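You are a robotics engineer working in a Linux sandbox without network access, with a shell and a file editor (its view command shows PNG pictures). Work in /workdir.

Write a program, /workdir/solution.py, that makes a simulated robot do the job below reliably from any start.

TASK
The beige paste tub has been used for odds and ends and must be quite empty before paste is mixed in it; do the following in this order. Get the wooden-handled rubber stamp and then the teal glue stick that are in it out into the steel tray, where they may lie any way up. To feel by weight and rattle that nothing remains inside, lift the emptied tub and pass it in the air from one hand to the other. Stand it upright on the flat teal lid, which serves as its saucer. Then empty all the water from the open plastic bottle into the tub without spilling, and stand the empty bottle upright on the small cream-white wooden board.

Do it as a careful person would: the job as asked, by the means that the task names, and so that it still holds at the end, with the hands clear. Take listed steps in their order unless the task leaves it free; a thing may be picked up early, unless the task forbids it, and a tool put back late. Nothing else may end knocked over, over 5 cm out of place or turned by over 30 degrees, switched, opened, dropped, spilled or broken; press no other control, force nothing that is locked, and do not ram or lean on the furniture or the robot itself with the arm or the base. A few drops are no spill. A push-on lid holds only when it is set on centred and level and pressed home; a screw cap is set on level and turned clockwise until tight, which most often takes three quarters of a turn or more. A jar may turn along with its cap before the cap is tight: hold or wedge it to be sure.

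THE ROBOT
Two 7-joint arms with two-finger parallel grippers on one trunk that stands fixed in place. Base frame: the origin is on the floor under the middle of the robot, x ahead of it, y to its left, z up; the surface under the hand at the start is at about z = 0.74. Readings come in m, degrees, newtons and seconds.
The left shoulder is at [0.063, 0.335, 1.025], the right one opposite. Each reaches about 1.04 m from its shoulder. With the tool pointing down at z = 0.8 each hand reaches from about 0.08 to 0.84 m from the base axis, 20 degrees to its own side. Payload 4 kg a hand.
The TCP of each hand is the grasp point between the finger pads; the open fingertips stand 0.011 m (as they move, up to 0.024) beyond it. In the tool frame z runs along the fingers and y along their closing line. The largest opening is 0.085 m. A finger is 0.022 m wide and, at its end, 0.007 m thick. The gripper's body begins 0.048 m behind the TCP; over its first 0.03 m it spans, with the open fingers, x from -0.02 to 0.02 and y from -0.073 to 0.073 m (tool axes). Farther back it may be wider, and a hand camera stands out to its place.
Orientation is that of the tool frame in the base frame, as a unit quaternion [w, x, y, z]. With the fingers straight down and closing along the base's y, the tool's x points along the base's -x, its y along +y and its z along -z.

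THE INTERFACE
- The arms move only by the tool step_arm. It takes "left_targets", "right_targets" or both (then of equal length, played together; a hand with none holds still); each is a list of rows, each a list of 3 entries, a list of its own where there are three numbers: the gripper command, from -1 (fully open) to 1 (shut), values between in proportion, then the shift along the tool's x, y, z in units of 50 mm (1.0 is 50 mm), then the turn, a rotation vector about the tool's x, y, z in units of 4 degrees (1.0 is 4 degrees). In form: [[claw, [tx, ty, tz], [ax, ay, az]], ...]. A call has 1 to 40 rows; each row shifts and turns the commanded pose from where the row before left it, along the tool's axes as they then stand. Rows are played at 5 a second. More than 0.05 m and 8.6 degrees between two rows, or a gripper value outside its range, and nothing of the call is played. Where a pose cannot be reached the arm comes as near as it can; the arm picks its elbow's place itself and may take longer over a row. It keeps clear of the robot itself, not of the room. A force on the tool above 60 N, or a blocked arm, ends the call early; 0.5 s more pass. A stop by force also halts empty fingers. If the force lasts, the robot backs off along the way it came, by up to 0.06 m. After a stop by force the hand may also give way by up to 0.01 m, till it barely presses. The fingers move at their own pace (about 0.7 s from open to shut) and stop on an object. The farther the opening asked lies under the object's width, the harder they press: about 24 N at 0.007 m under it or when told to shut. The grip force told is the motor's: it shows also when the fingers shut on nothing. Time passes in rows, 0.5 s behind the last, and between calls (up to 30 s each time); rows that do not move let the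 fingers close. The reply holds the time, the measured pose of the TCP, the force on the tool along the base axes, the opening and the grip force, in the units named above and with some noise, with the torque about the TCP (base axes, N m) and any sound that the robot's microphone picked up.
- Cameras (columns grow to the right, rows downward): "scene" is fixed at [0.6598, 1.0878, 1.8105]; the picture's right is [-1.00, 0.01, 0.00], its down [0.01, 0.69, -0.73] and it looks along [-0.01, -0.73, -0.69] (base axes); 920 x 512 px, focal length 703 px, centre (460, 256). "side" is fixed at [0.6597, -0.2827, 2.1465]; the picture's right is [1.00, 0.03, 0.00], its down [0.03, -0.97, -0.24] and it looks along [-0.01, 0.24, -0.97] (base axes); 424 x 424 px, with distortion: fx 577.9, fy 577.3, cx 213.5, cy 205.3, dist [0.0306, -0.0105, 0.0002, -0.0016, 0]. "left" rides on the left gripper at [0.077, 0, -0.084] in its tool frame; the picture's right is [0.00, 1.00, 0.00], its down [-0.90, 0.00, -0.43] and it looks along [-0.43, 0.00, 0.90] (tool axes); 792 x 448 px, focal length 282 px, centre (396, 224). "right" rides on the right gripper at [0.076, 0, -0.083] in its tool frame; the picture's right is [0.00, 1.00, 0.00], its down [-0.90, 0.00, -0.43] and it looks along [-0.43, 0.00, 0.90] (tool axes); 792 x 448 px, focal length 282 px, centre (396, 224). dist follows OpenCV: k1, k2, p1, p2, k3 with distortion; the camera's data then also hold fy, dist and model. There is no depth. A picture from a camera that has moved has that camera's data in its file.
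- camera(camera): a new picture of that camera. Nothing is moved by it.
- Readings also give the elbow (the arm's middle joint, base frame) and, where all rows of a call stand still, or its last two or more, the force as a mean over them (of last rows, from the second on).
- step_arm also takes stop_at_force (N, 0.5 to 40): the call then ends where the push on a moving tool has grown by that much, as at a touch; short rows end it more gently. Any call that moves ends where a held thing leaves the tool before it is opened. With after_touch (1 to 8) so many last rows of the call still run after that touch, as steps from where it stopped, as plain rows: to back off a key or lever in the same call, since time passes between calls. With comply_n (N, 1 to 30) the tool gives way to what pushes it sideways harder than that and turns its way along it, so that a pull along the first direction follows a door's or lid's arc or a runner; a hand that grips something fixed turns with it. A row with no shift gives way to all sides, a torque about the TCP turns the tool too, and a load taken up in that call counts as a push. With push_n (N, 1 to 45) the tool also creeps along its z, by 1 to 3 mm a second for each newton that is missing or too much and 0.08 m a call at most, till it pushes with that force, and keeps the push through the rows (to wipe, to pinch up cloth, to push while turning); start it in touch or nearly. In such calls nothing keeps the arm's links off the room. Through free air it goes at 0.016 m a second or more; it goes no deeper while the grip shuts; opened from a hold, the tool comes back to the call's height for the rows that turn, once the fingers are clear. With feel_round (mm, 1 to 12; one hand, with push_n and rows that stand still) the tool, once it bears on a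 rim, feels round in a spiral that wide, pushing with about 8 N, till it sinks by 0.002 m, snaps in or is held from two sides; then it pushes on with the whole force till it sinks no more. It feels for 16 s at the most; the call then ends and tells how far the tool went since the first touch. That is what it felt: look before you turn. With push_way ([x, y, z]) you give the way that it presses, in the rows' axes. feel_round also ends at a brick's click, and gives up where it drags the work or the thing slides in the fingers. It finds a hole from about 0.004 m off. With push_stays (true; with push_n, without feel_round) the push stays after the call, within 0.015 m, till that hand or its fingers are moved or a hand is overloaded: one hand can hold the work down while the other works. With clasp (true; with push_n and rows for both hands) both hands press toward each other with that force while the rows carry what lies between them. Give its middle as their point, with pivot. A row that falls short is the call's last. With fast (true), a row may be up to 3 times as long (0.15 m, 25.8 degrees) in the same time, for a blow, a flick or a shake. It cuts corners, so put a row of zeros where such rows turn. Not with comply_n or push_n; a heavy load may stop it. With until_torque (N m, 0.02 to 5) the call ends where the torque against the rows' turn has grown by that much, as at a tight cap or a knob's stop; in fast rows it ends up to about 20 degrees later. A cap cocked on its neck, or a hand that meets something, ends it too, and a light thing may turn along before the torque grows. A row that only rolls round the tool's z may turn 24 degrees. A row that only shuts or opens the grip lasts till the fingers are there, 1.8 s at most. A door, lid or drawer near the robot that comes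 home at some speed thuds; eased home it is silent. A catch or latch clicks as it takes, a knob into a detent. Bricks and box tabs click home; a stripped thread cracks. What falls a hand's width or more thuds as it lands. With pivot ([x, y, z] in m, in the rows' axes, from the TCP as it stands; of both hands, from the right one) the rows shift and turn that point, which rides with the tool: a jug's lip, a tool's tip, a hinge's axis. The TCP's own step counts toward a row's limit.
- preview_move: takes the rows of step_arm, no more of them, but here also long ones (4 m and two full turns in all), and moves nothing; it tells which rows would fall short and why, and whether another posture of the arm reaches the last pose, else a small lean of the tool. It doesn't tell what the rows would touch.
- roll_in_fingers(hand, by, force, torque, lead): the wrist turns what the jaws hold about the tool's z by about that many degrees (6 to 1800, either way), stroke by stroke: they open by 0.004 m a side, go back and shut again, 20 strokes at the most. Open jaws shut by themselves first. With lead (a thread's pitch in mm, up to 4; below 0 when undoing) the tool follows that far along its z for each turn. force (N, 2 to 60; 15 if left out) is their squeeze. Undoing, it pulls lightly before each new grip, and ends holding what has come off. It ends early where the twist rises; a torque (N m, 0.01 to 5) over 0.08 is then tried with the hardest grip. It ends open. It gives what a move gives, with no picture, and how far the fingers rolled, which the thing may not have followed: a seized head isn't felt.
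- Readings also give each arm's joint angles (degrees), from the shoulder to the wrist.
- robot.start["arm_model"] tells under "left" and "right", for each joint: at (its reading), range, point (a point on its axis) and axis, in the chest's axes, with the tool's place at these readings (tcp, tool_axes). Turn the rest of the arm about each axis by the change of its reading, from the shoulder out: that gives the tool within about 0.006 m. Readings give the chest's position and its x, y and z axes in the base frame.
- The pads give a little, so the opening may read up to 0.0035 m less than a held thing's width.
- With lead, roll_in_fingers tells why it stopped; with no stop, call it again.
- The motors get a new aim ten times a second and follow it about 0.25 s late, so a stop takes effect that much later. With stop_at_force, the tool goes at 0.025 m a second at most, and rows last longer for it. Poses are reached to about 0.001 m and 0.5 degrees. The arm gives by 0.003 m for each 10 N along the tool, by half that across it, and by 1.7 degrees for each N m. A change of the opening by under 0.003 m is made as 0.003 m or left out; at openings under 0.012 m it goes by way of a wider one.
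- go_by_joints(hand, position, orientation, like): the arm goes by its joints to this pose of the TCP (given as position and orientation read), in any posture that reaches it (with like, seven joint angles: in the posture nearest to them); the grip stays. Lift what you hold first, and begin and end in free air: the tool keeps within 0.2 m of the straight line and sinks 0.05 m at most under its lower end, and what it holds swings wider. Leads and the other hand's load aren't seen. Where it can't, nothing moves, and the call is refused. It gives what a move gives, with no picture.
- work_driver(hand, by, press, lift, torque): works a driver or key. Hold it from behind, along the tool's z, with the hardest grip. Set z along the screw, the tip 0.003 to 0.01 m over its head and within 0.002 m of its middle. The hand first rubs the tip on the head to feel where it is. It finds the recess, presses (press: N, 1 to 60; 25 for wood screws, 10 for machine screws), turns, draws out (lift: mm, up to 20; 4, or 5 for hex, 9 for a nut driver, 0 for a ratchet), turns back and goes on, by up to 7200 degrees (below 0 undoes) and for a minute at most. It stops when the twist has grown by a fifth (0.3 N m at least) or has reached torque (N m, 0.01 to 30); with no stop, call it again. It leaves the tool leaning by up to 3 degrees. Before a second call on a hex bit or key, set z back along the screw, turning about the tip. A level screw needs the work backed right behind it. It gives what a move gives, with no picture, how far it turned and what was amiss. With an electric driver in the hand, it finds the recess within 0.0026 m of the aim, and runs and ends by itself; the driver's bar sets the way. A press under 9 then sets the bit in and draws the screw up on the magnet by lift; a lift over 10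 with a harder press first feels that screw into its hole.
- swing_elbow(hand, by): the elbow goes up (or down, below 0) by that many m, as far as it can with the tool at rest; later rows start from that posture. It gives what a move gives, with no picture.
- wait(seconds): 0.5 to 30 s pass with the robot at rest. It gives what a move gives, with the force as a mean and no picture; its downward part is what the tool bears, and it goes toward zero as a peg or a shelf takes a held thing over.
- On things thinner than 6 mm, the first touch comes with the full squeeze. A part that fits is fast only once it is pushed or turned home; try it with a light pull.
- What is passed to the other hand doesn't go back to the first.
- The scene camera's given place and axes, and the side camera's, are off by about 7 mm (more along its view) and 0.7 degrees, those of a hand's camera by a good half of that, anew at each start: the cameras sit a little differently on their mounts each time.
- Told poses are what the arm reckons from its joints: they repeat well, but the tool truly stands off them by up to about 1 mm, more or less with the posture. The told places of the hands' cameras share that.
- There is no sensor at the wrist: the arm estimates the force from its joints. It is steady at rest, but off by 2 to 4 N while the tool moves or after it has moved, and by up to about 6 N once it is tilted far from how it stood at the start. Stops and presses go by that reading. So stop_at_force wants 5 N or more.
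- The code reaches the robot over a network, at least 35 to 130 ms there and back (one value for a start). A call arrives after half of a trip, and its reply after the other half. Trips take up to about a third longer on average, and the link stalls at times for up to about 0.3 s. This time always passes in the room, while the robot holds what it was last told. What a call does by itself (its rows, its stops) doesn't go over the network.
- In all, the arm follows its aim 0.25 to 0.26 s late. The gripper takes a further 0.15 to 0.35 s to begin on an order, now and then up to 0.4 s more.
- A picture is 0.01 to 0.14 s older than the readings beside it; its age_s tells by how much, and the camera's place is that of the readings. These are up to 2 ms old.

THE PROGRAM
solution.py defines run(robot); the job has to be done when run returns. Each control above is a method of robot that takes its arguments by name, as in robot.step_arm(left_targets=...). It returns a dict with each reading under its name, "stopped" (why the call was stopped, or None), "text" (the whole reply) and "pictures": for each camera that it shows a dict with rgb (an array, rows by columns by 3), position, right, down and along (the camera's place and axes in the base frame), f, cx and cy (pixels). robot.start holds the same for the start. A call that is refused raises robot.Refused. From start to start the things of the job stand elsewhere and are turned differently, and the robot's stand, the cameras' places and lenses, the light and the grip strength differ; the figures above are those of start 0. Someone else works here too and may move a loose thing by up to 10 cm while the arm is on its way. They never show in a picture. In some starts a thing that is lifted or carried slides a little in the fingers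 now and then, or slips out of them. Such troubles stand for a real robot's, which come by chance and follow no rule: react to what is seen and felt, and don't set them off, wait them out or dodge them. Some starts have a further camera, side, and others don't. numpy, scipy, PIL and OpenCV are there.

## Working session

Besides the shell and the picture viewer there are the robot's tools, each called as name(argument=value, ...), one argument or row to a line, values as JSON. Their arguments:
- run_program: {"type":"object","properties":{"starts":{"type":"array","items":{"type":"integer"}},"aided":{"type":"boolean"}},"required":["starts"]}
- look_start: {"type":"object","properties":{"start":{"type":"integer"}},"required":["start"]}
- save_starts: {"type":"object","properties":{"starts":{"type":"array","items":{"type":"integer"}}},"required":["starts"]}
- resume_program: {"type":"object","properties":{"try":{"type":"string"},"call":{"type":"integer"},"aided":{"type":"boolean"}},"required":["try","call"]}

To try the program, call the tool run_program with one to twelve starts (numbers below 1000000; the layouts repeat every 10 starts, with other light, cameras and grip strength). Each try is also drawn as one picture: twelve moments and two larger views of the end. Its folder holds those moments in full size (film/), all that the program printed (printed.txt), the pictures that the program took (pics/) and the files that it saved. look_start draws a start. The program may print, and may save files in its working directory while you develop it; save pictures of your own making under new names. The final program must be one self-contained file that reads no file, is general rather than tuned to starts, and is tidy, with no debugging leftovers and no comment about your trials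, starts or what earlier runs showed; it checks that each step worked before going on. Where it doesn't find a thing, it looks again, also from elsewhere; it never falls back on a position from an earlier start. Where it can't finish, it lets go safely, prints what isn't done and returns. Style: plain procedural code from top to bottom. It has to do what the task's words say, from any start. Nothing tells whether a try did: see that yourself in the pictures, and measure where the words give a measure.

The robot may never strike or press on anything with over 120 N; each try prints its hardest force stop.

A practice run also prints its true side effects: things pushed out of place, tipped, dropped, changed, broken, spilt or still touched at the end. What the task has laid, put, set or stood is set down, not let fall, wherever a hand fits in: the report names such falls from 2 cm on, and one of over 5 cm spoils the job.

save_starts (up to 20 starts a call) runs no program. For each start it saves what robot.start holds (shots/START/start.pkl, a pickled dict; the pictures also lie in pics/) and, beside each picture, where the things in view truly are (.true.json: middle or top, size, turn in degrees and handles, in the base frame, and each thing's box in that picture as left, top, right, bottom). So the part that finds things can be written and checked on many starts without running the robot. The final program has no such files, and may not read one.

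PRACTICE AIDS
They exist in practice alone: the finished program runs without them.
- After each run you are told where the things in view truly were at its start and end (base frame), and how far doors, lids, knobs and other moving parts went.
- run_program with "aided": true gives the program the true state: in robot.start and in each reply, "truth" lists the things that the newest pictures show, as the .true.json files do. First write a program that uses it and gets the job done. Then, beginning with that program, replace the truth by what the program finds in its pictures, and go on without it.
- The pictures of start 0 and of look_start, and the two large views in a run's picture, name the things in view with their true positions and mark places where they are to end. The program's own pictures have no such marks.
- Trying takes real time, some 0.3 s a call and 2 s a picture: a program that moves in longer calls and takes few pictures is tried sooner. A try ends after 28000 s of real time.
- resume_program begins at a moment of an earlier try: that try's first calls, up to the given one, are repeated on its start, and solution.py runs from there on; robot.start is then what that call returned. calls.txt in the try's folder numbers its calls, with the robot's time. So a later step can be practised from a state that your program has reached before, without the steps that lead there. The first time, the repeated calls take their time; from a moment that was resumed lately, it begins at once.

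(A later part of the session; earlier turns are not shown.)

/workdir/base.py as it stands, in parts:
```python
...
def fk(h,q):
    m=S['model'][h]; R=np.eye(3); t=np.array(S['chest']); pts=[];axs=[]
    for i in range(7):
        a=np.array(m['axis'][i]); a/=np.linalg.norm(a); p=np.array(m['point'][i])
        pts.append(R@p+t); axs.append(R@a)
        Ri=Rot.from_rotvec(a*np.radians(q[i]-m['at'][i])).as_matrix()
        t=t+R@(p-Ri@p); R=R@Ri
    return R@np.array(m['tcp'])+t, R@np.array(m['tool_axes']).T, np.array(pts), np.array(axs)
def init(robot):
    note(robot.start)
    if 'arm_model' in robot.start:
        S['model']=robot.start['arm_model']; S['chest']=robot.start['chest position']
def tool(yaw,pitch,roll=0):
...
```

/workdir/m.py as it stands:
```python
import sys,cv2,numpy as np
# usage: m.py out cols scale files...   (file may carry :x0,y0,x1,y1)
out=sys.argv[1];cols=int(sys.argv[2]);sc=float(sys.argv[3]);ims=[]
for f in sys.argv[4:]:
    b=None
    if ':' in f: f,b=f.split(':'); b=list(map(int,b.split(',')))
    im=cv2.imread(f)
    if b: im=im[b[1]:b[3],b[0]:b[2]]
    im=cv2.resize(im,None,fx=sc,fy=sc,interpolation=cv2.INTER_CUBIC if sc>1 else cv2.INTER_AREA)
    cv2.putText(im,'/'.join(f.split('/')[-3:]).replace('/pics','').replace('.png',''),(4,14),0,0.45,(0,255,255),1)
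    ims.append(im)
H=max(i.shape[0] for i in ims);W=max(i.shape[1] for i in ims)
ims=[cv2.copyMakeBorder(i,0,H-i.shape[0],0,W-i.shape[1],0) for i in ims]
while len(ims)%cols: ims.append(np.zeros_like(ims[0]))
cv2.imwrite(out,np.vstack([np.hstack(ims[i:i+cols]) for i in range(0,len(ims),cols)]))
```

```bash
mkdir -p /workdir/src; cd /workdir; cat > src/a_kin.py <<'E'
"""Empty the paste tub, pass it from hand to hand onto its lid, fill it and put the bottle away."""
import itertools

import cv2
import numpy as np
from scipy import ndimage
from scipy.optimize import least_squares, minimize
from scipy.spatial.transform import Rotation

# Sizes of the things, in metres.
TABLE = 0.74
TUB_HEIGHT, TUB_RIM, TUB_FOOT = 0.075, 0.0525, 0.044
LID_RADIUS, LID_HEIGHT = 0.058, 0.013
BOTTLE_RADIUS, BOTTLE_HEIGHT, MOUTH_RADIUS = 0.032, 0.213, 0.013
BOARD_SIZE, BOARD_HEIGHT = (0.26, 0.12), 0.008
TRAY_SIZE, TRAY_HEIGHT, TRAY_FLOOR = (0.275, 0.15), 0.027, 0.004
KNOB_RADIUS, KNOB_HEIGHT = 0.0157, 0.062
GLUE_RADIUS, GLUE_LENGTH = 0.0125, 0.097
FULL_OPENING = 0.0853

HANDS = ("left", "right")
OTHER = {"left": "right", "right": "left"}
UP = np.array([0.0, 0.0, 1.0])

state = {}


class Trouble(Exception):
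    """A step could not be done."""


# ---------------------------------------------------------------- geometry

def unit(v):
    v = np.asarray(v, float)
    return v / np.maximum(np.linalg.norm(v, axis=-1, keepdims=True), 1e-12)


def heading(degrees):
    a = np.radians(degrees)
    return np.stack([np.cos(a), np.sin(a), np.zeros_like(a)], -1)


def bearing(v):
    return np.degrees(np.arctan2(v[..., 1], v[..., 0]))


def angle_between(a, b):
    return np.degrees(np.arccos(np.clip(np.sum(unit(a) * unit(b), -1), -1, 1)))


def turn(axis, degrees):
    return Rotation.from_rotvec(unit(axis) * np.radians(degrees)).as_matrix()


def swing(a, b):
    """The smallest turn that takes direction a to direction b."""
    return turn(np.cross(a, b) + [1e-12, 0, 0], angle_between(a, b))


def frame(rotation, position):
    pose = np.eye(4)
    pose[:3, :3], pose[:3, 3] = rotation, position
    return pose


def tool(position, yaw, pitch, roll=0.0):
    """Tool pose pointing toward yaw and pitch degrees below level, the camera on top at no roll."""
    level = np.array([[0, 0, 1.0], [0, -1, 0], [1, 0, 0]])
    return frame(turn(UP, yaw) @ turn([0, 1, 0], pitch) @ level @ turn(UP, roll), position)


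def shifted(pose, by):
    pose = np.array(pose)
    pose[..., :3, 3] += by
    return pose


def backed(pose, distance):
    return shifted(pose, -distance * pose[..., :3, 2])


def raised(pose, height):
    pose = np.array(pose)
    pose[..., 2, 3] = np.maximum(pose[..., 2, 3], height)
    return pose


def turned(pose, rotation, about):
    return frame(rotation @ pose[:3, :3], about + rotation @ (pose[:3, 3] - about))


def place(pose, points):
    return np.asarray(points) @ np.swapaxes(pose[..., :3, :3], -1, -2) + (
        pose[..., :3, 3] if np.ndim(points) == 1 else pose[..., None, :3, 3])


def local(pose, points):
    return (np.asarray(points) - pose[:3, 3]) @ pose[:3, :3]


def between(a, b, step, step_degrees):
    """Evenly spaced poses after a up to b; both may be stacks of poses."""
    a, b = np.broadcast_arrays(a, b)
    spin = Rotation.from_matrix(np.swapaxes(a[..., :3, :3], -1, -2) @ b[..., :3, :3]).as_rotvec()
    shift = b[..., :3, 3] - a[..., :3, 3]
    count = int(np.ceil(max(1e-6, np.linalg.norm(shift, axis=-1).max() / step,
                            np.degrees(np.linalg.norm(spin, axis=-1).max()) / step_degrees)))
    poses = []
    for k in range(1, count + 1):
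        pose = shifted(a, shift * k / count)
        pose[..., :3, :3] = a[..., :3, :3] @ Rotation.from_rotvec(spin * k / count).as_matrix()
        poses.append(pose)
    return poses


# ---------------------------------------------------------------- arm model

def load_arm_models(start):
    chest = frame(np.array(start["chest axes"]).T, start["chest position"])
    state["arm"] = {}
    for hand in HANDS:
        model = start["arm_model"][hand]
        axes = unit(np.array(model["axis"]) @ chest[:3, :3].T)
        state["arm"][hand] = {
            "at": np.array(model["at"]), "range": np.array(model["range"]), "axes": axes,
            "cross": np.array([np.cross(np.eye(3), a) for a in axes]),
            "points": place(chest, np.array(model["point"])),
            "tool": chest @ frame(Rotation.from_matrix(np.array(model["tool_axes"]).T).as_matrix(), model["tcp"])}


def forward(hand, joints):
    """Tool poses, joint points and joint axes for a stack of joint angles."""
    arm = state["arm"][hand]
    angles = np.radians(joints - arm["at"])[..., None, None]
    turns = np.eye(3) + np.sin(angles) * arm["cross"] + (1 - np.cos(angles)) * (arm["cross"] @ arm["cross"])
    pose = np.tile(np.eye(4), (len(joints), 1, 1))
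    link = pose.copy()
    points, axes = np.empty((len(joints), 7, 3)), np.empty((len(joints), 7, 3))
    for k, point in enumerate(arm["points"]):
        points[:, k] = pose[:, :3, :3] @ point + pose[:, :3, 3]
        axes[:, k] = pose[:, :3, :3] @ arm["axes"][k]
        link[:, :3, :3], link[:, :3, 3] = turns[:, k], point - turns[:, k] @ point
        pose = pose @ link
    return pose @ arm["tool"], points, axes


def inverse(hand, goals, joints, rounds):
    """Least-motion joint angles for a stack of tool poses, and by how much each falls short."""
    low, high = state["arm"][hand]["range"].T
    for k in range(rounds + 1):
        pose, points, axes = forward(hand, joints)
        spin = Rotation.from_matrix(goals[..., :3, :3] @ np.swapaxes(pose[:, :3, :3], 1, 2)).as_rotvec()
        error = np.hstack([goals[..., :3, 3] - pose[:, :3, 3], 0.3 * spin])
        miss = np.linalg.norm(error, axis=1)
        if k == rounds or miss.max() < 2e-4:
            return joints, miss
        error *= np.minimum(1, 0.1 / np.maximum(miss, 1e-9))[:, None]
        jacobian = np.concatenate([np.cross(axes, pose[:, None, :3, 3] - points), 0.3 * axes], 2)
        gram = np.swapaxes(jacobian, 1, 2) @ jacobian + 2e-4 * np.eye(6)
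        step = (jacobian @ np.linalg.solve(gram, error[..., None]))[..., 0]
        joints = np.clip(joints + np.degrees(step), low, high)


def seed_postures(hand, goals):
    """Elbow-up postures for each goal: three swings of the elbow, the wrist bent either way."""
    side = 1 if hand == "right" else -1
    shoulder = state["arm"][hand]["points"][1]
    aim = side * bearing(backed(goals, 0.31)[:, :3, 3] - shoulder)
    seeds = []
    for elbow, flip in itertools.product((0, 25, -25), (0, 1)):
        joints = np.tile([0.0, 40, -elbow, 80, 0, 45, 0], (len(goals), 1))
        joints[:, 0] = aim - elbow
        joints = inverse(hand, goals, joints, 40)[0] if not flip else flipped(hand, goals, seeds[-1])
        seeds.append(joints)
    return np.concatenate(seeds), np.tile(np.arange(len(goals)), len(seeds))


def flipped(hand, goals, joints):
    joints = joints.copy()
    joints[:, [4, 6]] = joints[:, [4, 6]] % 360 - 180
    joints[:, 5] *= -1
    return inverse(hand, goals, joints, 15)[0]


# ---------------------------------------------------------------- clearances

def fingertip(opening):
    """How far the fingertips stand beyond the TCP."""
    return np.sqrt(0.0575 ** 2 - (0.037 - (FULL_OPENING - opening) / 2) ** 2) - 0.033


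def hand_balls(opening):
    """The hand as balls (x, y, z, radius) in the tool frame; the first PAD_BALLS are the pads."""
    half, tip = opening / 2, fingertip(opening)
    shut = 0.8 * (1 - opening / FULL_OPENING)
    knuckle = np.array([0.0306 + 0.0317 * np.cos(shut - 0.12), -0.0835 + 0.0317 * np.sin(shut - 0.12)])
    bars = [((half + 0.004, tip - 0.004), (half + 0.004, tip - 0.028), 4, 0.007, 0.0045),
            ((half + 0.008, tip - 0.034), (half + 0.019, tip - 0.046), 2, 0.006, 0.008),
            ((half + 0.0256, tip - 0.051), knuckle, 4, 0.006, 0.008),
            ((half + 0.0075, tip - 0.046), (0.0132, -0.0775), 3, 0.0125, 0.007)]
    balls = [(x, side * y, z, radius) for a, b, count, wide, radius in bars
             for y, z in np.linspace(a, b, count) for side in (-1, 1) for x in (-wide, wide)]
    balls += [(0, -0.018, -0.088, 0.027), (0, 0.018, -0.088, 0.027), (0, 0, -0.115, 0.04), (0, 0, -0.15, 0.042),
              (0, 0, -0.19, 0.046), (0, 0, -0.235, 0.046), (0, 0, -0.275, 0.048), (0, 0, -0.31, 0.058),
              (0.075, 0, -0.099, 0.025), (0.05, 0, -0.115, 0.018), (-0.038, 0, -0.097, 0.024),
              (0.056, -0.03, -0.14, 0.02), (0.056, 0, -0.14, 0.02), (0.056, 0.03, -0.14, 0.02)]
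    return np.array(balls)


PAD_BALLS, FINGER_BALLS = 16, 52


def placed_balls(pose, balls):
    centres = place(pose, balls[:, :3])
    return np.concatenate([centres, np.broadcast_to(balls[:, 3:], centres.shape[:-1] + (1,))], -1)


def link_balls(points):
    """Upper arm and forearm as balls, for a stack of joint points."""
    centres = [points[:, a] + (points[:, b] - points[:, a]) * k
               for a, b, shares in ((1, 3, (0.4, 0.6, 0.8, 1)), (3, 5, (0.2, 0.4, 0.6, 0.8))) for k in shares]
    return np.concatenate([np.stack(centres, 1), np.full((len(points), len(centres), 1), 0.055)], -1)


def rod(a, b, radius):
    """A rod with round ends, as balls."""
    count = int(np.linalg.norm(np.subtract(b, a)) / (0.6 * radius)) + 2
    return np.column_stack([np.linspace(a, b, count), np.full(count, radius)])


def gaps(balls, others):
    """For each ball, the gap to the nearest of the others."""
    a, b = balls[..., :3], others[..., :3]
    square = (a * a).sum(-1)[..., None] + (b * b).sum(-1)[..., None, :] - 2 * a @ np.swapaxes(b, -1, -2)
    return (np.sqrt(np.maximum(square, 0)) - others[..., None, :, 3]).min(-1) - balls[..., 3]


def tub_gaps(balls, tub):
    """For each ball, the gap to the wall of a tub with this pose (origin under its foot)."""
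    points = local(tub, balls[..., :3])
    flat = np.stack([np.hypot(points[..., 0], points[..., 1]) - TUB_FOOT, points[..., 2]], -1)
    wall = np.array([TUB_RIM - TUB_FOOT, TUB_HEIGHT])
    along = np.clip(flat @ wall / (wall @ wall), 0, 1)
    return np.linalg.norm(flat - along[..., None] * wall, axis=-1) - balls[..., 3] - 0.001


def trunk_gaps(balls):
    """For each ball, the gap to the robot's own shelf, mast and arm bases."""
    points = balls[..., :3]
    shelf = np.linalg.norm(np.maximum(np.abs(points - [0.06, 0, 0.845]) - [0.085, 0.45, 0.03], 0), axis=-1)
    mast = np.hypot(points[..., 0] - 0.04, points[..., 1]) - 0.03
    bases = np.linalg.norm([points[..., 0] - 0.06, np.abs(points[..., 1]) - 0.33,
                            np.maximum(points[..., 2] - 1.03, 0)], axis=0) - 0.055
    return np.minimum(np.minimum(shelf, mast), bases) - balls[..., 3]
E
cat > t2.py <<'E'
exec(open('src/a_kin.py').read())
import pickle,time
d=pickle.load(open('shots/0/start.pkl','rb'))
load_arm_models(d)
np.set_printoptions(precision=1,suppress=True)
print(len(hand_balls(0.02)))
for h in HANDS:
    g=np.array([tool([0.62,-0.07,0.82],-45 if h=='left' else 20,50),tool([0.5,-0.1,0.85],-90 if h=='left' else 90,20)])
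    t=time.time();q,i=seed_postures(h,g);print(time.time()-t)
    P,pts,_=forward(h,q)
    for a,b,c,e in zip(i,q,inverse(h,g[i],q,0)[1],pts[:,3]): print(a,b,round(c,4),np.round(e*100))
# two hand search
tub=frame(np.eye(3),[0.611,-0.071,0.74]); knob=np.array([0.625,-0.061,0.817])
glue=rod([0.586,-0.0925,0.77],[0.581,-0.097,0.847],0.0135)
stamp=rod([0.623,-0.063,0.78],knob,0.016)
def pinch(tub,ang,lean,flip,depth=0.02):
    out=heading(ang); wall=unit(out*(TUB_RIM-TUB_FOOT)+UP*TUB_HEIGHT); tang=np.cross(UP,out)
    z=-(wall*np.cos(np.radians(lean))+tang*np.sin(np.radians(lean))); y=np.cross(tang,wall)*flip
    tipc=out*TUB_RIM+UP*TUB_HEIGHT-wall*(depth*np.cos(np.radians(lean)))
    return tub@frame(np.column_stack([np.cross(y,z),y,z]),tipc-z*0.024)
for hold,pull in (('right','left'),('left','right')):
  for bottle in ([0.66,-0.219],[0.585,-0.233]):
    bot=np.vstack([rod([*bottle,0.77],[*bottle,0.88],0.034),rod([*bottle,0.9],[*bottle,0.94],0.02)])
    C=[(a,l,f) for a in range(-180,180,15) for l in (-50,-35,-20,0,20,35,50) for f in (-1,1)]
    H=np.array([pinch(tub,*c) for c in C]); B=placed_balls(H,hand_balls(0.02))
    cl=np.minimum(np.minimum(gaps(B,np.vstack([glue,stamp])).min(1),gaps(B,bot).min(1)-0.01),tub_gaps(B,tub)[:,16:].min(1)+0.004)
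    q,i=seed_postures(hold,H); ok=(inverse(hold,H[i],q,0)[1]<1e-3)&(q[:,3]>20)&((np.abs(q)<state['arm'][hold]['range'][:,1]-12).all(1))
    okH=[k for k in np.unique(i[ok]) if cl[k]>0.003]
    D=[(y,p,r) for y in range(-180,180,15) for p in (90,75,60,45,35) for r in (0,180)]
    K=np.array([backed(tool(knob,*c),0.004) for c in D]); KB=placed_balls(K,hand_balls(0.046))
    kc=np.minimum(np.minimum(gaps(KB,glue).min(1),gaps(KB,bot).min(1)-0.01),tub_gaps(KB,tub).min(1))
    q,i=seed_postures(pull,K); ok=(inverse(pull,K[i],q,0)[1]<1e-3)&(q[:,3]>20)&((np.abs(q)<state['arm'][pull]['range'][:,1]-12).all(1))
    okK=[k for k in np.unique(i[ok]) if kc[k]>0.003]
    res=[]
    for a in okH:
        g=gaps(KB[okK],B[a]).min(1)
        for b,x in zip(okK,g): res.append((min(x/2,cl[a],kc[b]),x,cl[a],kc[b],C[a],D[b]))
    res.sort(key=lambda r:-r[0]); print(hold,bottle,len(okH),len(okK))
    for r in res[:8]: print(np.array(r[:4])*1000,r[4:])
E
python3 t2.py
```

```text
66
0.009303092956542969
0 [ 22.8  48.3 -14.   96.5   1.2  -2.8  15.3] 0.0 [ 35.  21. 131.]
1 [-21.   89.  -73.5 101.2  25.3   9.8  70. ] 0.0 [ 45.  49. 104.]
0 [  23.1   48.2  -13.7   96.5 -175.     2.8 -168.8] 0.0001 [ 35.  21. 131.]
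1 [ -21.    88.9  -73.5  101.3 -154.7   -9.8 -110.1] 0.0 [ 45.  49. 104.]
0 [ 23.3  48.2 -13.2  96.5  11.8  -2.8   4.3] 0.0 [ 35.  21. 131.]
1 [-21.1  89.4 -74.  101.2  28.6  10.   67. ] 0.0002 [ 45.  49. 104.]
0 [  23.4   48.2  -13.2   96.6 -169.     2.8 -175. ] 0.0001 [ 35.  21. 131.]
1 [ -21.1   89.3  -74.   101.3 -151.4  -10.  -113.1] 0.0 [ 45.  49. 104.]
0 [ 22.3  48.4 -14.8  96.5  -8.4  -2.8  25.2] 0.0 [ 35.  22. 131.]
1 [-21.1  89.5 -74.1 101.2  29.1  10.1  66.5] 0.0001 [ 45.  49. 103.]
0 [  22.5   48.4  -14.7   96.5  171.5    2.8 -154.9] 0.0 [ 35.  22. 131.]
1 [ -21.1   89.4  -74.1  101.3 -150.9  -10.  -113.6] 0.0 [ 45.  49. 104.]
0.012451648712158203
0 [ 32.6  41.7   8.  112.2  -0.6 -13.3  -7.9] 0.0 [ 30. -18. 134.]
1 [-47.3  88.2 -72.4 104.7  12.6  30.7  90.8] 0.0 [ 34. -65. 104.]
0 [ 31.8  41.7   6.7 112.1 175.   13.3 175. ] 0.0096 [ 30. -19. 134.]
1 [ -47.2   88.1  -72.4  104.7 -167.4  -30.7  -89.2] 0.0 [ 34. -65. 104.]
0 [ 34.5  41.9  10.7 112.2   5.8 -13.4 -15.1] 0.0 [ 30. -18. 134.]
1 [-47.9  90.9 -75.5 104.7  20.5  31.7  83.9] 0.0002 [ 33. -65. 102.]
0 [  34.6   41.9   10.8  112.2 -174.3   13.4  164.9] 0.0 [ 30. -17. 134.]
1 [ -47.9   90.8  -75.5  104.7 -159.5  -31.7  -96.2] 0.0 [ 33. -65. 102.]
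0 [ 30.6  41.7   5.1 112.1  -7.5 -13.5  -0.1] 0.0 [ 30. -19. 134.]
1 [-46.8  86.7 -70.6 104.7   8.1  30.4  94.9] 0.0 [ 34. -64. 105.]
0 [ 31.8  41.7   6.7 112.1 175.   13.3 175. ] 0.0096 [ 30. -19. 134.]
1 [ -46.8   86.6  -70.6  104.7 -171.9  -30.4  -85.2] 0.0 [ 34. -64. 106.]
right [0.66, -0.219] 52 40
[3.1 6.2 4.  3.1] ((105, 50, -1), (-180, 90, 180))
[3.1 6.2 4.  3.1] ((105, 50, -1), (0, 90, 0))
[3.1 6.2 4.  3.1] ((105, 50, 1), (-180, 90, 180))
[3.1 6.2 4.  3.1] ((105, 50, 1), (0, 90, 0))
[ 2.1  4.2 13.4  3.9] ((-45, 0, 1), (-105, 60, 180))
[1.8 3.6 5.2 4.8] ((165, 0, -1), (-120, 60, 180))
[1.8 3.6 5.2 4.8] ((165, 0, 1), (-120, 60, 0))
[1.8 3.6 5.2 4.8] ((165, 0, 1), (-120, 60, 180))
right [0.585, -0.233] 68 40
[ 4.8 10.9  8.5  4.8] ((-75, 0, 1), (-120, 60, 180))
[ 4.4 10.9  4.4  4.8] ((-75, 0, -1), (-120, 60, 180))
[ 3.9 12.1  7.9  3.9] ((-90, 20, -1), (-105, 60, 180))
[3.9 9.4 7.9 3.9] ((-90, 20, 1), (-105, 60, 0))
[ 3.9 12.1  7.9  3.9] ((-90, 20, 1), (-105, 60, 180))
[ 3.9 10.6  4.4  3.9] ((-75, 0, -1), (-105, 60, 180))
[ 3.9 10.6  8.5  3.9] ((-75, 0, 1), (-105, 60, 180))
[3.9 9.5 7.5 3.9] ((-60, 0, -1), (-105, 60, 180))
left [0.66, -0.219] 70 42
[4.4 8.8 5.8 4.6] ((120, 20, -1), (-180, 75, 180))
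[4.4 8.8 5.8 4.6] ((120, 20, 1), (-180, 75, 180))
[4.1 8.1 4.5 4.6] ((-180, -35, -1), (-180, 75, 180))
[4.1 8.1 4.5 4.6] ((-180, -35, 1), (-180, 75, 180))
[3.2 6.4 4.  4.6] ((-180, -50, -1), (-180, 75, 0))
[3.2 6.4 4.  4.6] ((-180, -50, -1), (-180, 75, 180))
[3.2 6.4 4.  4.6] ((-180, -50, 1), (-180, 75, 180))
[3.1 6.2 4.  3.1] ((105, 50, -1), (-180, 90, 180))
left [0.585, -0.233] 70 42
[4.4 8.8 5.8 4.6] ((120, 20, -1), (-180, 75, 180))
[4.4 8.8 5.8 4.6] ((120, 20, 1), (-180, 75, 180))
[4.1 8.1 4.5 4.6] ((-180, -35, -1), (-180, 75, 180))
[4.1 8.1 4.5 4.6] ((-180, -35, 1), (-180, 75, 180))
[3.2 6.4 4.  4.6] ((-180, -50, -1), (-180, 75, 0))
[3.2 6.4 4.  4.6] ((-180, -50, -1), (-180, 75, 180))
[3.2 6.4 4.  4.6] ((-180, -50, 1), (-180, 75, 180))
[3.1 6.2 4.  3.1] ((105, 50, -1), (-180, 90, 180))
```

```bash
cd /workdir; cat > src/b_move.py <<'E'


# ---------------------------------------------------------------- talking to the robot

def call(control, **arguments):
    reply = getattr(state["robot"], control)(**arguments)
    if "left_position" in reply:
        state["now"] = reply
    return reply


def pose_of(hand):
    w, x, y, z = state["now"][hand + "_orientation"]
    return frame(Rotation.from_quat([x, y, z, w]).as_matrix(), state["now"][hand + "_position"])


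def joints_of(hand):
    return np.array(state["now"][hand + "_joint angles"])


def opening_of(hand):
    return state["now"][hand + "_gripper_width"]


def claw(hand):
    return float(np.clip(1 - 2 * state["asked"][hand] / FULL_OPENING, -1, 1))


def set_opening(hand, opening):
    state["asked"][hand] = opening
    call("step_arm", **{hand + "_targets": [[claw(hand), [0, 0, 0], [0, 0, 0]]]})
    return opening_of(hand)


def rows_through(hand, poses):
    rows, last = [], pose_of(hand)
    for pose in poses:
        spin = Rotation.from_matrix(last[:3, :3].T @ pose[:3, :3]).as_rotvec(degrees=True)
        rows.append([claw(hand), (local(last, pose[:3, 3]) / 0.05).tolist(), (spin / 4).tolist()])
        last = pose
    return rows


def play(hand, poses, **options):
    """One row for each pose. Returns why the hand stopped early, or None."""
    rows = rows_through(hand, poses)
    for first in range(0, len(rows), 40):
        stopped = call("step_arm", **{hand + "_targets": rows[first:first + 40]}, **options)["stopped"]
        if stopped:
            return stopped
    return None


def glide(hand, route, step=0.03, step_degrees=6.0, **options):
    """Go along straight lines through the poses of a route."""
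    poses = [pose_of(hand)]
    for goal in np.reshape(route, (-1, 4, 4)):
        poses += between(poses[-1], goal, step, step_degrees)
    return play(hand, poses[1:], **options)
E
cat > src/dbg.py <<'E'


import pickle
np.set_printoptions(precision=4, suppress=True, linewidth=200)
def begin(robot):
    state.update(robot=robot, now=robot.start, asked={h: FULL_OPENING for h in HANDS})
    load_arm_models(robot.start)
def truth(r,name):
    for t in r.get('truth',[]):
        if t['name']==name and 'centre' in t: return t
def show(r,*names):
    for n in names:
        t=truth(r,n); print('   T',n,t and {k:v for k,v in t.items() if k not in('name','box','size')})
def info(h,tag=''):
    n=state['now']; print(tag,h,'t',n['t'],n[h+'_position'],'w',n[h+'_gripper_width'],'F',n[h+'_wrist_force'],'q',n[h+'_joint angles'],n['stopped'])
def jump(h,pose,k=0):
    q,i=seed_postures(h,pose[None]); x,y,z,w=Rotation.from_matrix(pose[:3,:3]).as_quat()
    call('go_by_joints',hand=h,position=pose[:3,3].tolist(),orientation=[w,x,y,z],like=q[k].tolist()); info(h,'jump'); print('   want',q[k].round(1))
E
cat > ex4.py <<'E'
def run(robot):
    begin(robot)
    st=truth(robot.start,'rubber stamp'); k=np.array(st['handles'][0])+[0,0,0.004]
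    tub=np.array(truth(robot.start,'paste tub')['centre']); tub[2]=0.815
    jump('right',tool(k+[-0.1,-0.1,0.25],41,80))
    d=heading(-49); pitch=20
    fork=tool(tub-d*0.018,-49,pitch)
    fork=shifted(backed(fork,0.011),UP*0.008)
    jump('left',shifted(backed(fork,0.05),UP*0.15))
    glide('left',shifted(fork,UP*0.012)); info('left')
    print(glide('left',shifted(fork,-UP*0.01),step=0.002,stop_at_force=5)); info('left'); print(fork[:3,3])
    call('camera',camera='left')
    h='right'
    g=backed(tool(k,41,80),0.004)
    set_opening(h,0.046)
    print(glide(h,[shifted(g,UP*0.2),shifted(g,UP*0.06)])); info(h)
    call('camera',camera=h)
    print(glide(h,g,step=0.01)); info(h)
    set_opening(h,0); info(h)
    show(call('camera',camera='left'),'rubber stamp','glue stick','paste tub')
    call('camera',camera='scene')
    for dz in (0.002,0.004,0.006,0.01,0.015,0.02,0.035,0.05,0.07,0.09,0.12):
        glide(h,shifted(g,UP*dz),step=0.004); info(h); print(state['now']['left_wrist_force'])
        show(call('camera',camera='left'),'rubber stamp','glue stick','paste tub')
    call('camera',camera='right')
E
cat src/a_kin.py src/b_move.py src/dbg.py ex4.py > solution.py
```

```text
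(no output)
```

run_program(
  starts=[0],
  aided=true,
)

```text
start 0: the program ran to its end; ended at 41 s after 35 calls; force stops 0; side effects: paste tub is still touched; stamp is still touched; picture: runs/005_start0/film.png
truly, at the start (base frame, m): rubber stamp middle [0.623, -0.063, 0.791], turned -142.0 degrees; steel tray top [0.466, 0.218, 0.744], turned -166.0 degrees; glue stick middle [0.583, -0.095, 0.808], turned -139.0 degrees; paste tub middle [0.611, -0.071, 0.778], turned -140.0 degrees; tub lid middle [0.424, -0.108, 0.746], turned -142.0 degrees; water bottle middle [0.66, -0.219, 0.846], turned -131.0 degrees; primed board middle [0.958, 0.234, 0.744], turned -169.0 degrees; steel tray middle [0.466, 0.218, 0.753], turned -166.0 degrees
truly, at the end (base frame, m): rubber stamp middle [0.624, -0.063, 0.911], turned -142.0 degrees; steel tray top [0.466, 0.218, 0.744], turned -166.0 degrees; glue stick middle [0.588, -0.091, 0.792], turned -140.0 degrees; paste tub middle [0.611, -0.071, 0.778], turned -140.0 degrees; tub lid middle [0.424, -0.108, 0.746], turned -142.0 degrees; water bottle middle [0.66, -0.219, 0.846], turned -131.0 degrees; primed board middle [0.958, 0.234, 0.744], turned -169.0 degrees; HB pencil middle [0.814, -0.172, 0.744], turned -164.0 degrees; pot sharpener middle [0.532, 0.231, 0.76], turned -135.0 degrees; steel tray middle [0.466, 0.218, 0.753], turned -166.0 degrees; ruler middle [0.611, 0.28, 0.764], turned -112.0 degrees; paper ball middle [0.509, -0.367, 0.757]; lid middle [0.735, -0.354, 0.746], turned -135.0 degrees; eraser middle [0.967, -0.102, 0.746], turned 71.0 degrees; sponge middle [0.41, -0.453, 0.756]
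: 0, 'foot_top_z': [0.74, 0.815]}
 right t 33.8 [0.6248, -0.0614, 0.8565] w 0.0313 F [0.0, -0.5, -0.1] q [20.0, 46.0, -7.3, 74.5, 3.2, 49.9, 14.2] None
[-5.8, 4.2, -1.3]
   T rubber stamp {'centre': [0.624, -0.064, 0.827], 'yaw': -143.0, 'tilt': 6, 'foot_top_z': [0.785, 0.869], 'handles': [[0.626, -0.062, 0.848]]}
   T glue stick {'centre': [0.587, -0.092, 0.793], 'yaw': -140.0, 'tilt': 1, 'foot_top_z': [0.744, 0.842]}
   T paste tub {'centre': [0.611, -0.071, 0.778], 'yaw': -140.0, 'tilt': 0, 'foot_top_z': [0.74, 0.815]}
 right t 35.3 [0.6242, -0.0616, 0.8708] w 0.0313 F [-1.3, -2.2, -0.3] q [20.1, 45.4, -7.4, 72.5, 3.3, 53.2, 14.5] None
[-5.6, 4.2, -1.4]
   T rubber stamp {'centre': [0.624, -0.064, 0.841], 'yaw': -142.0, 'tilt': 6, 'foot_top_z': [0.799, 0.884], 'handles': [[0.626, -0.063, 0.863]]}
   T glue stick {'centre': [0.586, -0.092, 0.793], 'yaw': -140.0, 'tilt': 2, 'foot_top_z': [0.744, 0.842]}
   T paste tub {'centre': [0.611, -0.071, 0.778], 'yaw': -140.0, 'tilt': 0, 'foot_top_z': [0.74, 0.815]}
 right t 37.1 [0.6248, -0.0618, 0.8912] w 0.0313 F [-0.9, 0.2, 1.0] q [19.6, 44.0, -7.8, 71.4, 2.9, 55.4, 14.9] None
[-5.6, 4.3, -1.4]
   T rubber stamp {'centre': [0.624, -0.064, 0.862], 'yaw': -142.0, 'tilt': 6, 'foot_top_z': [0.819, 0.904], 'handles': [[0.626, -0.063, 0.883]]}
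   T glue stick {'centre': [0.587, -0.091, 0.793], 'yaw': -140.0, 'tilt': 1, 'foot_top_z': [0.744, 0.842]}
   T paste tub {'centre': [0.611, -0.071, 0.778], 'yaw': -140.0, 'tilt': 0, 'foot_top_z': [0.74, 0.815]}
 right t 38.8 [0.6244, -0.0615, 0.9114] w 0.0313 F [0.2, -2.4, 0.1] q [19.9, 42.4, -7.6, 70.5, 2.9, 57.3, 14.2] None
[-5.7, 4.4, -1.3]
   T rubber stamp {'centre': [0.624, -0.064, 0.882], 'yaw': -143.0, 'tilt': 6, 'foot_top_z': [0.84, 0.924], 'handles': [[0.626, -0.062, 0.903]]}
   T glue stick {'centre': [0.588, -0.091, 0.792], 'yaw': -140.0, 'tilt': 0, 'foot_top_z': [0.744, 0.841]}
   T paste tub {'centre': [0.611, -0.071, 0.778], 'yaw': -140.0, 'tilt': 0, 'foot_top_z': [0.74, 0.815]}
 right t 41.1 [0.6247, -0.061, 0.9407] w 0.0313 F [0.0, 0.4, -0.1] q [19.8, 41.4, -8.0, 66.8, 2.6, 62.6, 14.8] None
[-5.7, 4.3, -1.4]
   T rubber stamp {'centre': [0.624, -0.063, 0.911], 'yaw': -142.0, 'tilt': 6, 'foot_top_z': [0.869, 0.953], 'handles': [[0.626, -0.062, 0.933]]}
   T glue stick {'centre': [0.588, -0.091, 0.792], 'yaw': -140.0, 'tilt': 0, 'foot_top_z': [0.744, 0.841]}
   T paste tub {'centre': [0.611, -0.071, 0.778], 'yaw': -140.0, 'tilt': 0, 'foot_top_z': [0.74, 0.815]}
```

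```bash
cd /workdir; grep -v "stamp" runs/005_start0/printed.txt | cut -c1-220 | head -40; P=runs/005_start0/pics; L=($(ls $P/*.png | grep -v 000_)); python3 m.py v/a.png 2 0.9 ${L[0]} ${L[1]} ${L[2]} ${L[3]}:200,0,920,448 ${L[-2]} ${L[-1]}
```

```text
jump right t 7.0 [0.5248, -0.1606, 1.0672] w 0.0853 F [-2.3, 0.2, 1.4] q [11.6, 19.0, -8.5, 80.6, -0.8, 71.2, 22.0] None
   want [11.1 19.1 -9.  80.5 -0.8 71.3 21.8]
jump left t 14.6 [0.5618, -0.0143, 0.9936] w 0.0853 F [-3.7, 3.3, -3.0] q [-11.2, 40.2, -46.7, 125.6, 12.6, -38.7, 24.1] None
   want [-12.   40.6 -47.8 125.5  12.2 -38.3  24.8]
 left t 16.4 [0.5917, -0.0501, 0.8389] w 0.0853 F [-3.8, 4.1, -2.3] q [-0.3, 65.0, -35.8, 117.8, 17.8, -54.5, 31.7] None
stopped in row 8 (left hand): the force on the tool changed by as much as was asked; the commanded pose now lies on the row's line, as far along as the tool got
 left t 18.6 [0.5919, -0.0493, 0.8295] w 0.0853 F [-4.8, 4.2, -0.7] q [-0.1, 66.2, -35.4, 117.5, 18.3, -55.0, 31.8] stopped in row 8 (left hand): the force on the tool changed by as much as was asked; the commanded pose 
[ 0.5924 -0.0496  0.8268]
None
 right t 22.6 [0.624, -0.0618, 0.8811] w 0.0465 F [-0.5, -1.0, 1.9] q [20.1, 44.3, -7.3, 72.7, 3.2, 53.5, 14.6] None
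None
 right t 24.7 [0.6246, -0.0608, 0.8203] w 0.0459 F [-0.6, 0.2, 2.7] q [20.3, 48.8, -7.0, 76.0, 3.6, 45.8, 14.4] None
 right t 26.4 [0.6249, -0.0613, 0.8206] w 0.0313 F [-0.4, -0.9, 2.6] q [20.1, 48.7, -7.1, 76.2, 3.4, 45.4, 14.2] None
   T glue stick {'centre': [0.583, -0.095, 0.808], 'yaw': -140.0, 'tilt': 6, 'foot_top_z': [0.759, 0.858]}
   T paste tub {'centre': [0.612, -0.071, 0.778], 'yaw': -140.0, 'tilt': 0, 'foot_top_z': [0.74, 0.815]}
 right t 27.4 [0.6247, -0.0616, 0.821] w 0.0313 F [0.7, -1.0, -1.7] q [20.0, 48.7, -7.2, 76.2, 3.5, 45.6, 14.7] None
[-6.3, 4.1, 0.5]
   T glue stick {'centre': [0.584, -0.096, 0.809], 'yaw': -139.0, 'tilt': 6, 'foot_top_z': [0.76, 0.859]}
   T paste tub {'centre': [0.612, -0.071, 0.779], 'yaw': -139.0, 'tilt': 1, 'foot_top_z': [0.74, 0.817]}
 right t 28.2 [0.6241, -0.061, 0.827] w 0.0313 F [-0.8, -0.6, -1.5] q [20.3, 48.5, -7.0, 75.2, 3.6, 47.4, 14.4] None
[-5.8, 4.3, -1.2]
   T glue stick {'centre': [0.583, -0.094, 0.793], 'yaw': -141.0, 'tilt': 6, 'foot_top_z': [0.744, 0.843]}
   T paste tub {'centre': [0.611, -0.071, 0.778], 'yaw': -141.0, 'tilt': 0, 'foot_top_z': [0.74, 0.815]}
 right t 29.1 [0.6244, -0.0625, 0.8266] w 0.0313 F [-0.1, -0.2, 1.2] q [19.9, 48.4, -7.2, 75.6, 3.2, 46.8, 14.4] None
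[-5.6, 4.3, -1.3]
   T glue stick {'centre': [0.583, -0.094, 0.794], 'yaw': -141.0, 'tilt': 6, 'foot_top_z': [0.744, 0.843]}
   T paste tub {'centre': [0.611, -0.071, 0.778], 'yaw': -140.0, 'tilt': 0, 'foot_top_z': [0.74, 0.815]}
 right t 30.2 [0.6242, -0.0608, 0.8304] w 0.0313 F [1.1, 0.2, 1.5] q [20.1, 47.9, -7.2, 75.9, 3.4, 46.6, 14.5] None
[-5.5, 4.4, -1.4]
   T glue stick {'centre': [0.585, -0.092, 0.793], 'yaw': -140.0, 'tilt': 3, 'foot_top_z': [0.744, 0.842]}
   T paste tub {'centre': [0.611, -0.071, 0.778], 'yaw': -140.0, 'tilt': 0, 'foot_top_z': [0.74, 0.815]}
 right t 31.2 [0.6247, -0.0605, 0.837] w 0.0313 F [-0.3, 0.5, -0.4] q [20.5, 47.6, -7.0, 75.0, 3.7, 48.0, 14.2] None
[-5.6, 4.3, -1.3]
   T glue stick {'centre': [0.587, -0.092, 0.793], 'yaw': -140.0, 'tilt': 2, 'foot_top_z': [0.744, 0.842]}
   T paste tub {'centre': [0.611, -0.071, 0.778], 'yaw': -140.0, 'tilt': 0, 'foot_top_z': [0.74, 0.815]}
 right t 32.3 [0.6242, -0.062, 0.84] w 0.0313 F [-0.3, 0.2, 0.5] q [19.7, 47.4, -7.5, 74.8, 3.2, 48.6, 14.8] None
[-5.9, 4.4, -1.3]
   T glue stick {'centre': [0.584, -0.093, 0.793], 'yaw': -140.0, 'tilt': 4, 'foot_top_z': [0.744, 0.843]}
   T paste tub {'centre': [0.611, -0.071, 0.778], 'yaw': -140.0, 'tilt': 0, 'foot_top_z': [0.74, 0.815]}
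 right t 33.8 [0.6248, -0.0614, 0.8565] w 0.0313 F [0.0, -0.5, -0.1] q [20.0, 46.0, -7.3, 74.5, 3.2, 49.9, 14.2] None
```

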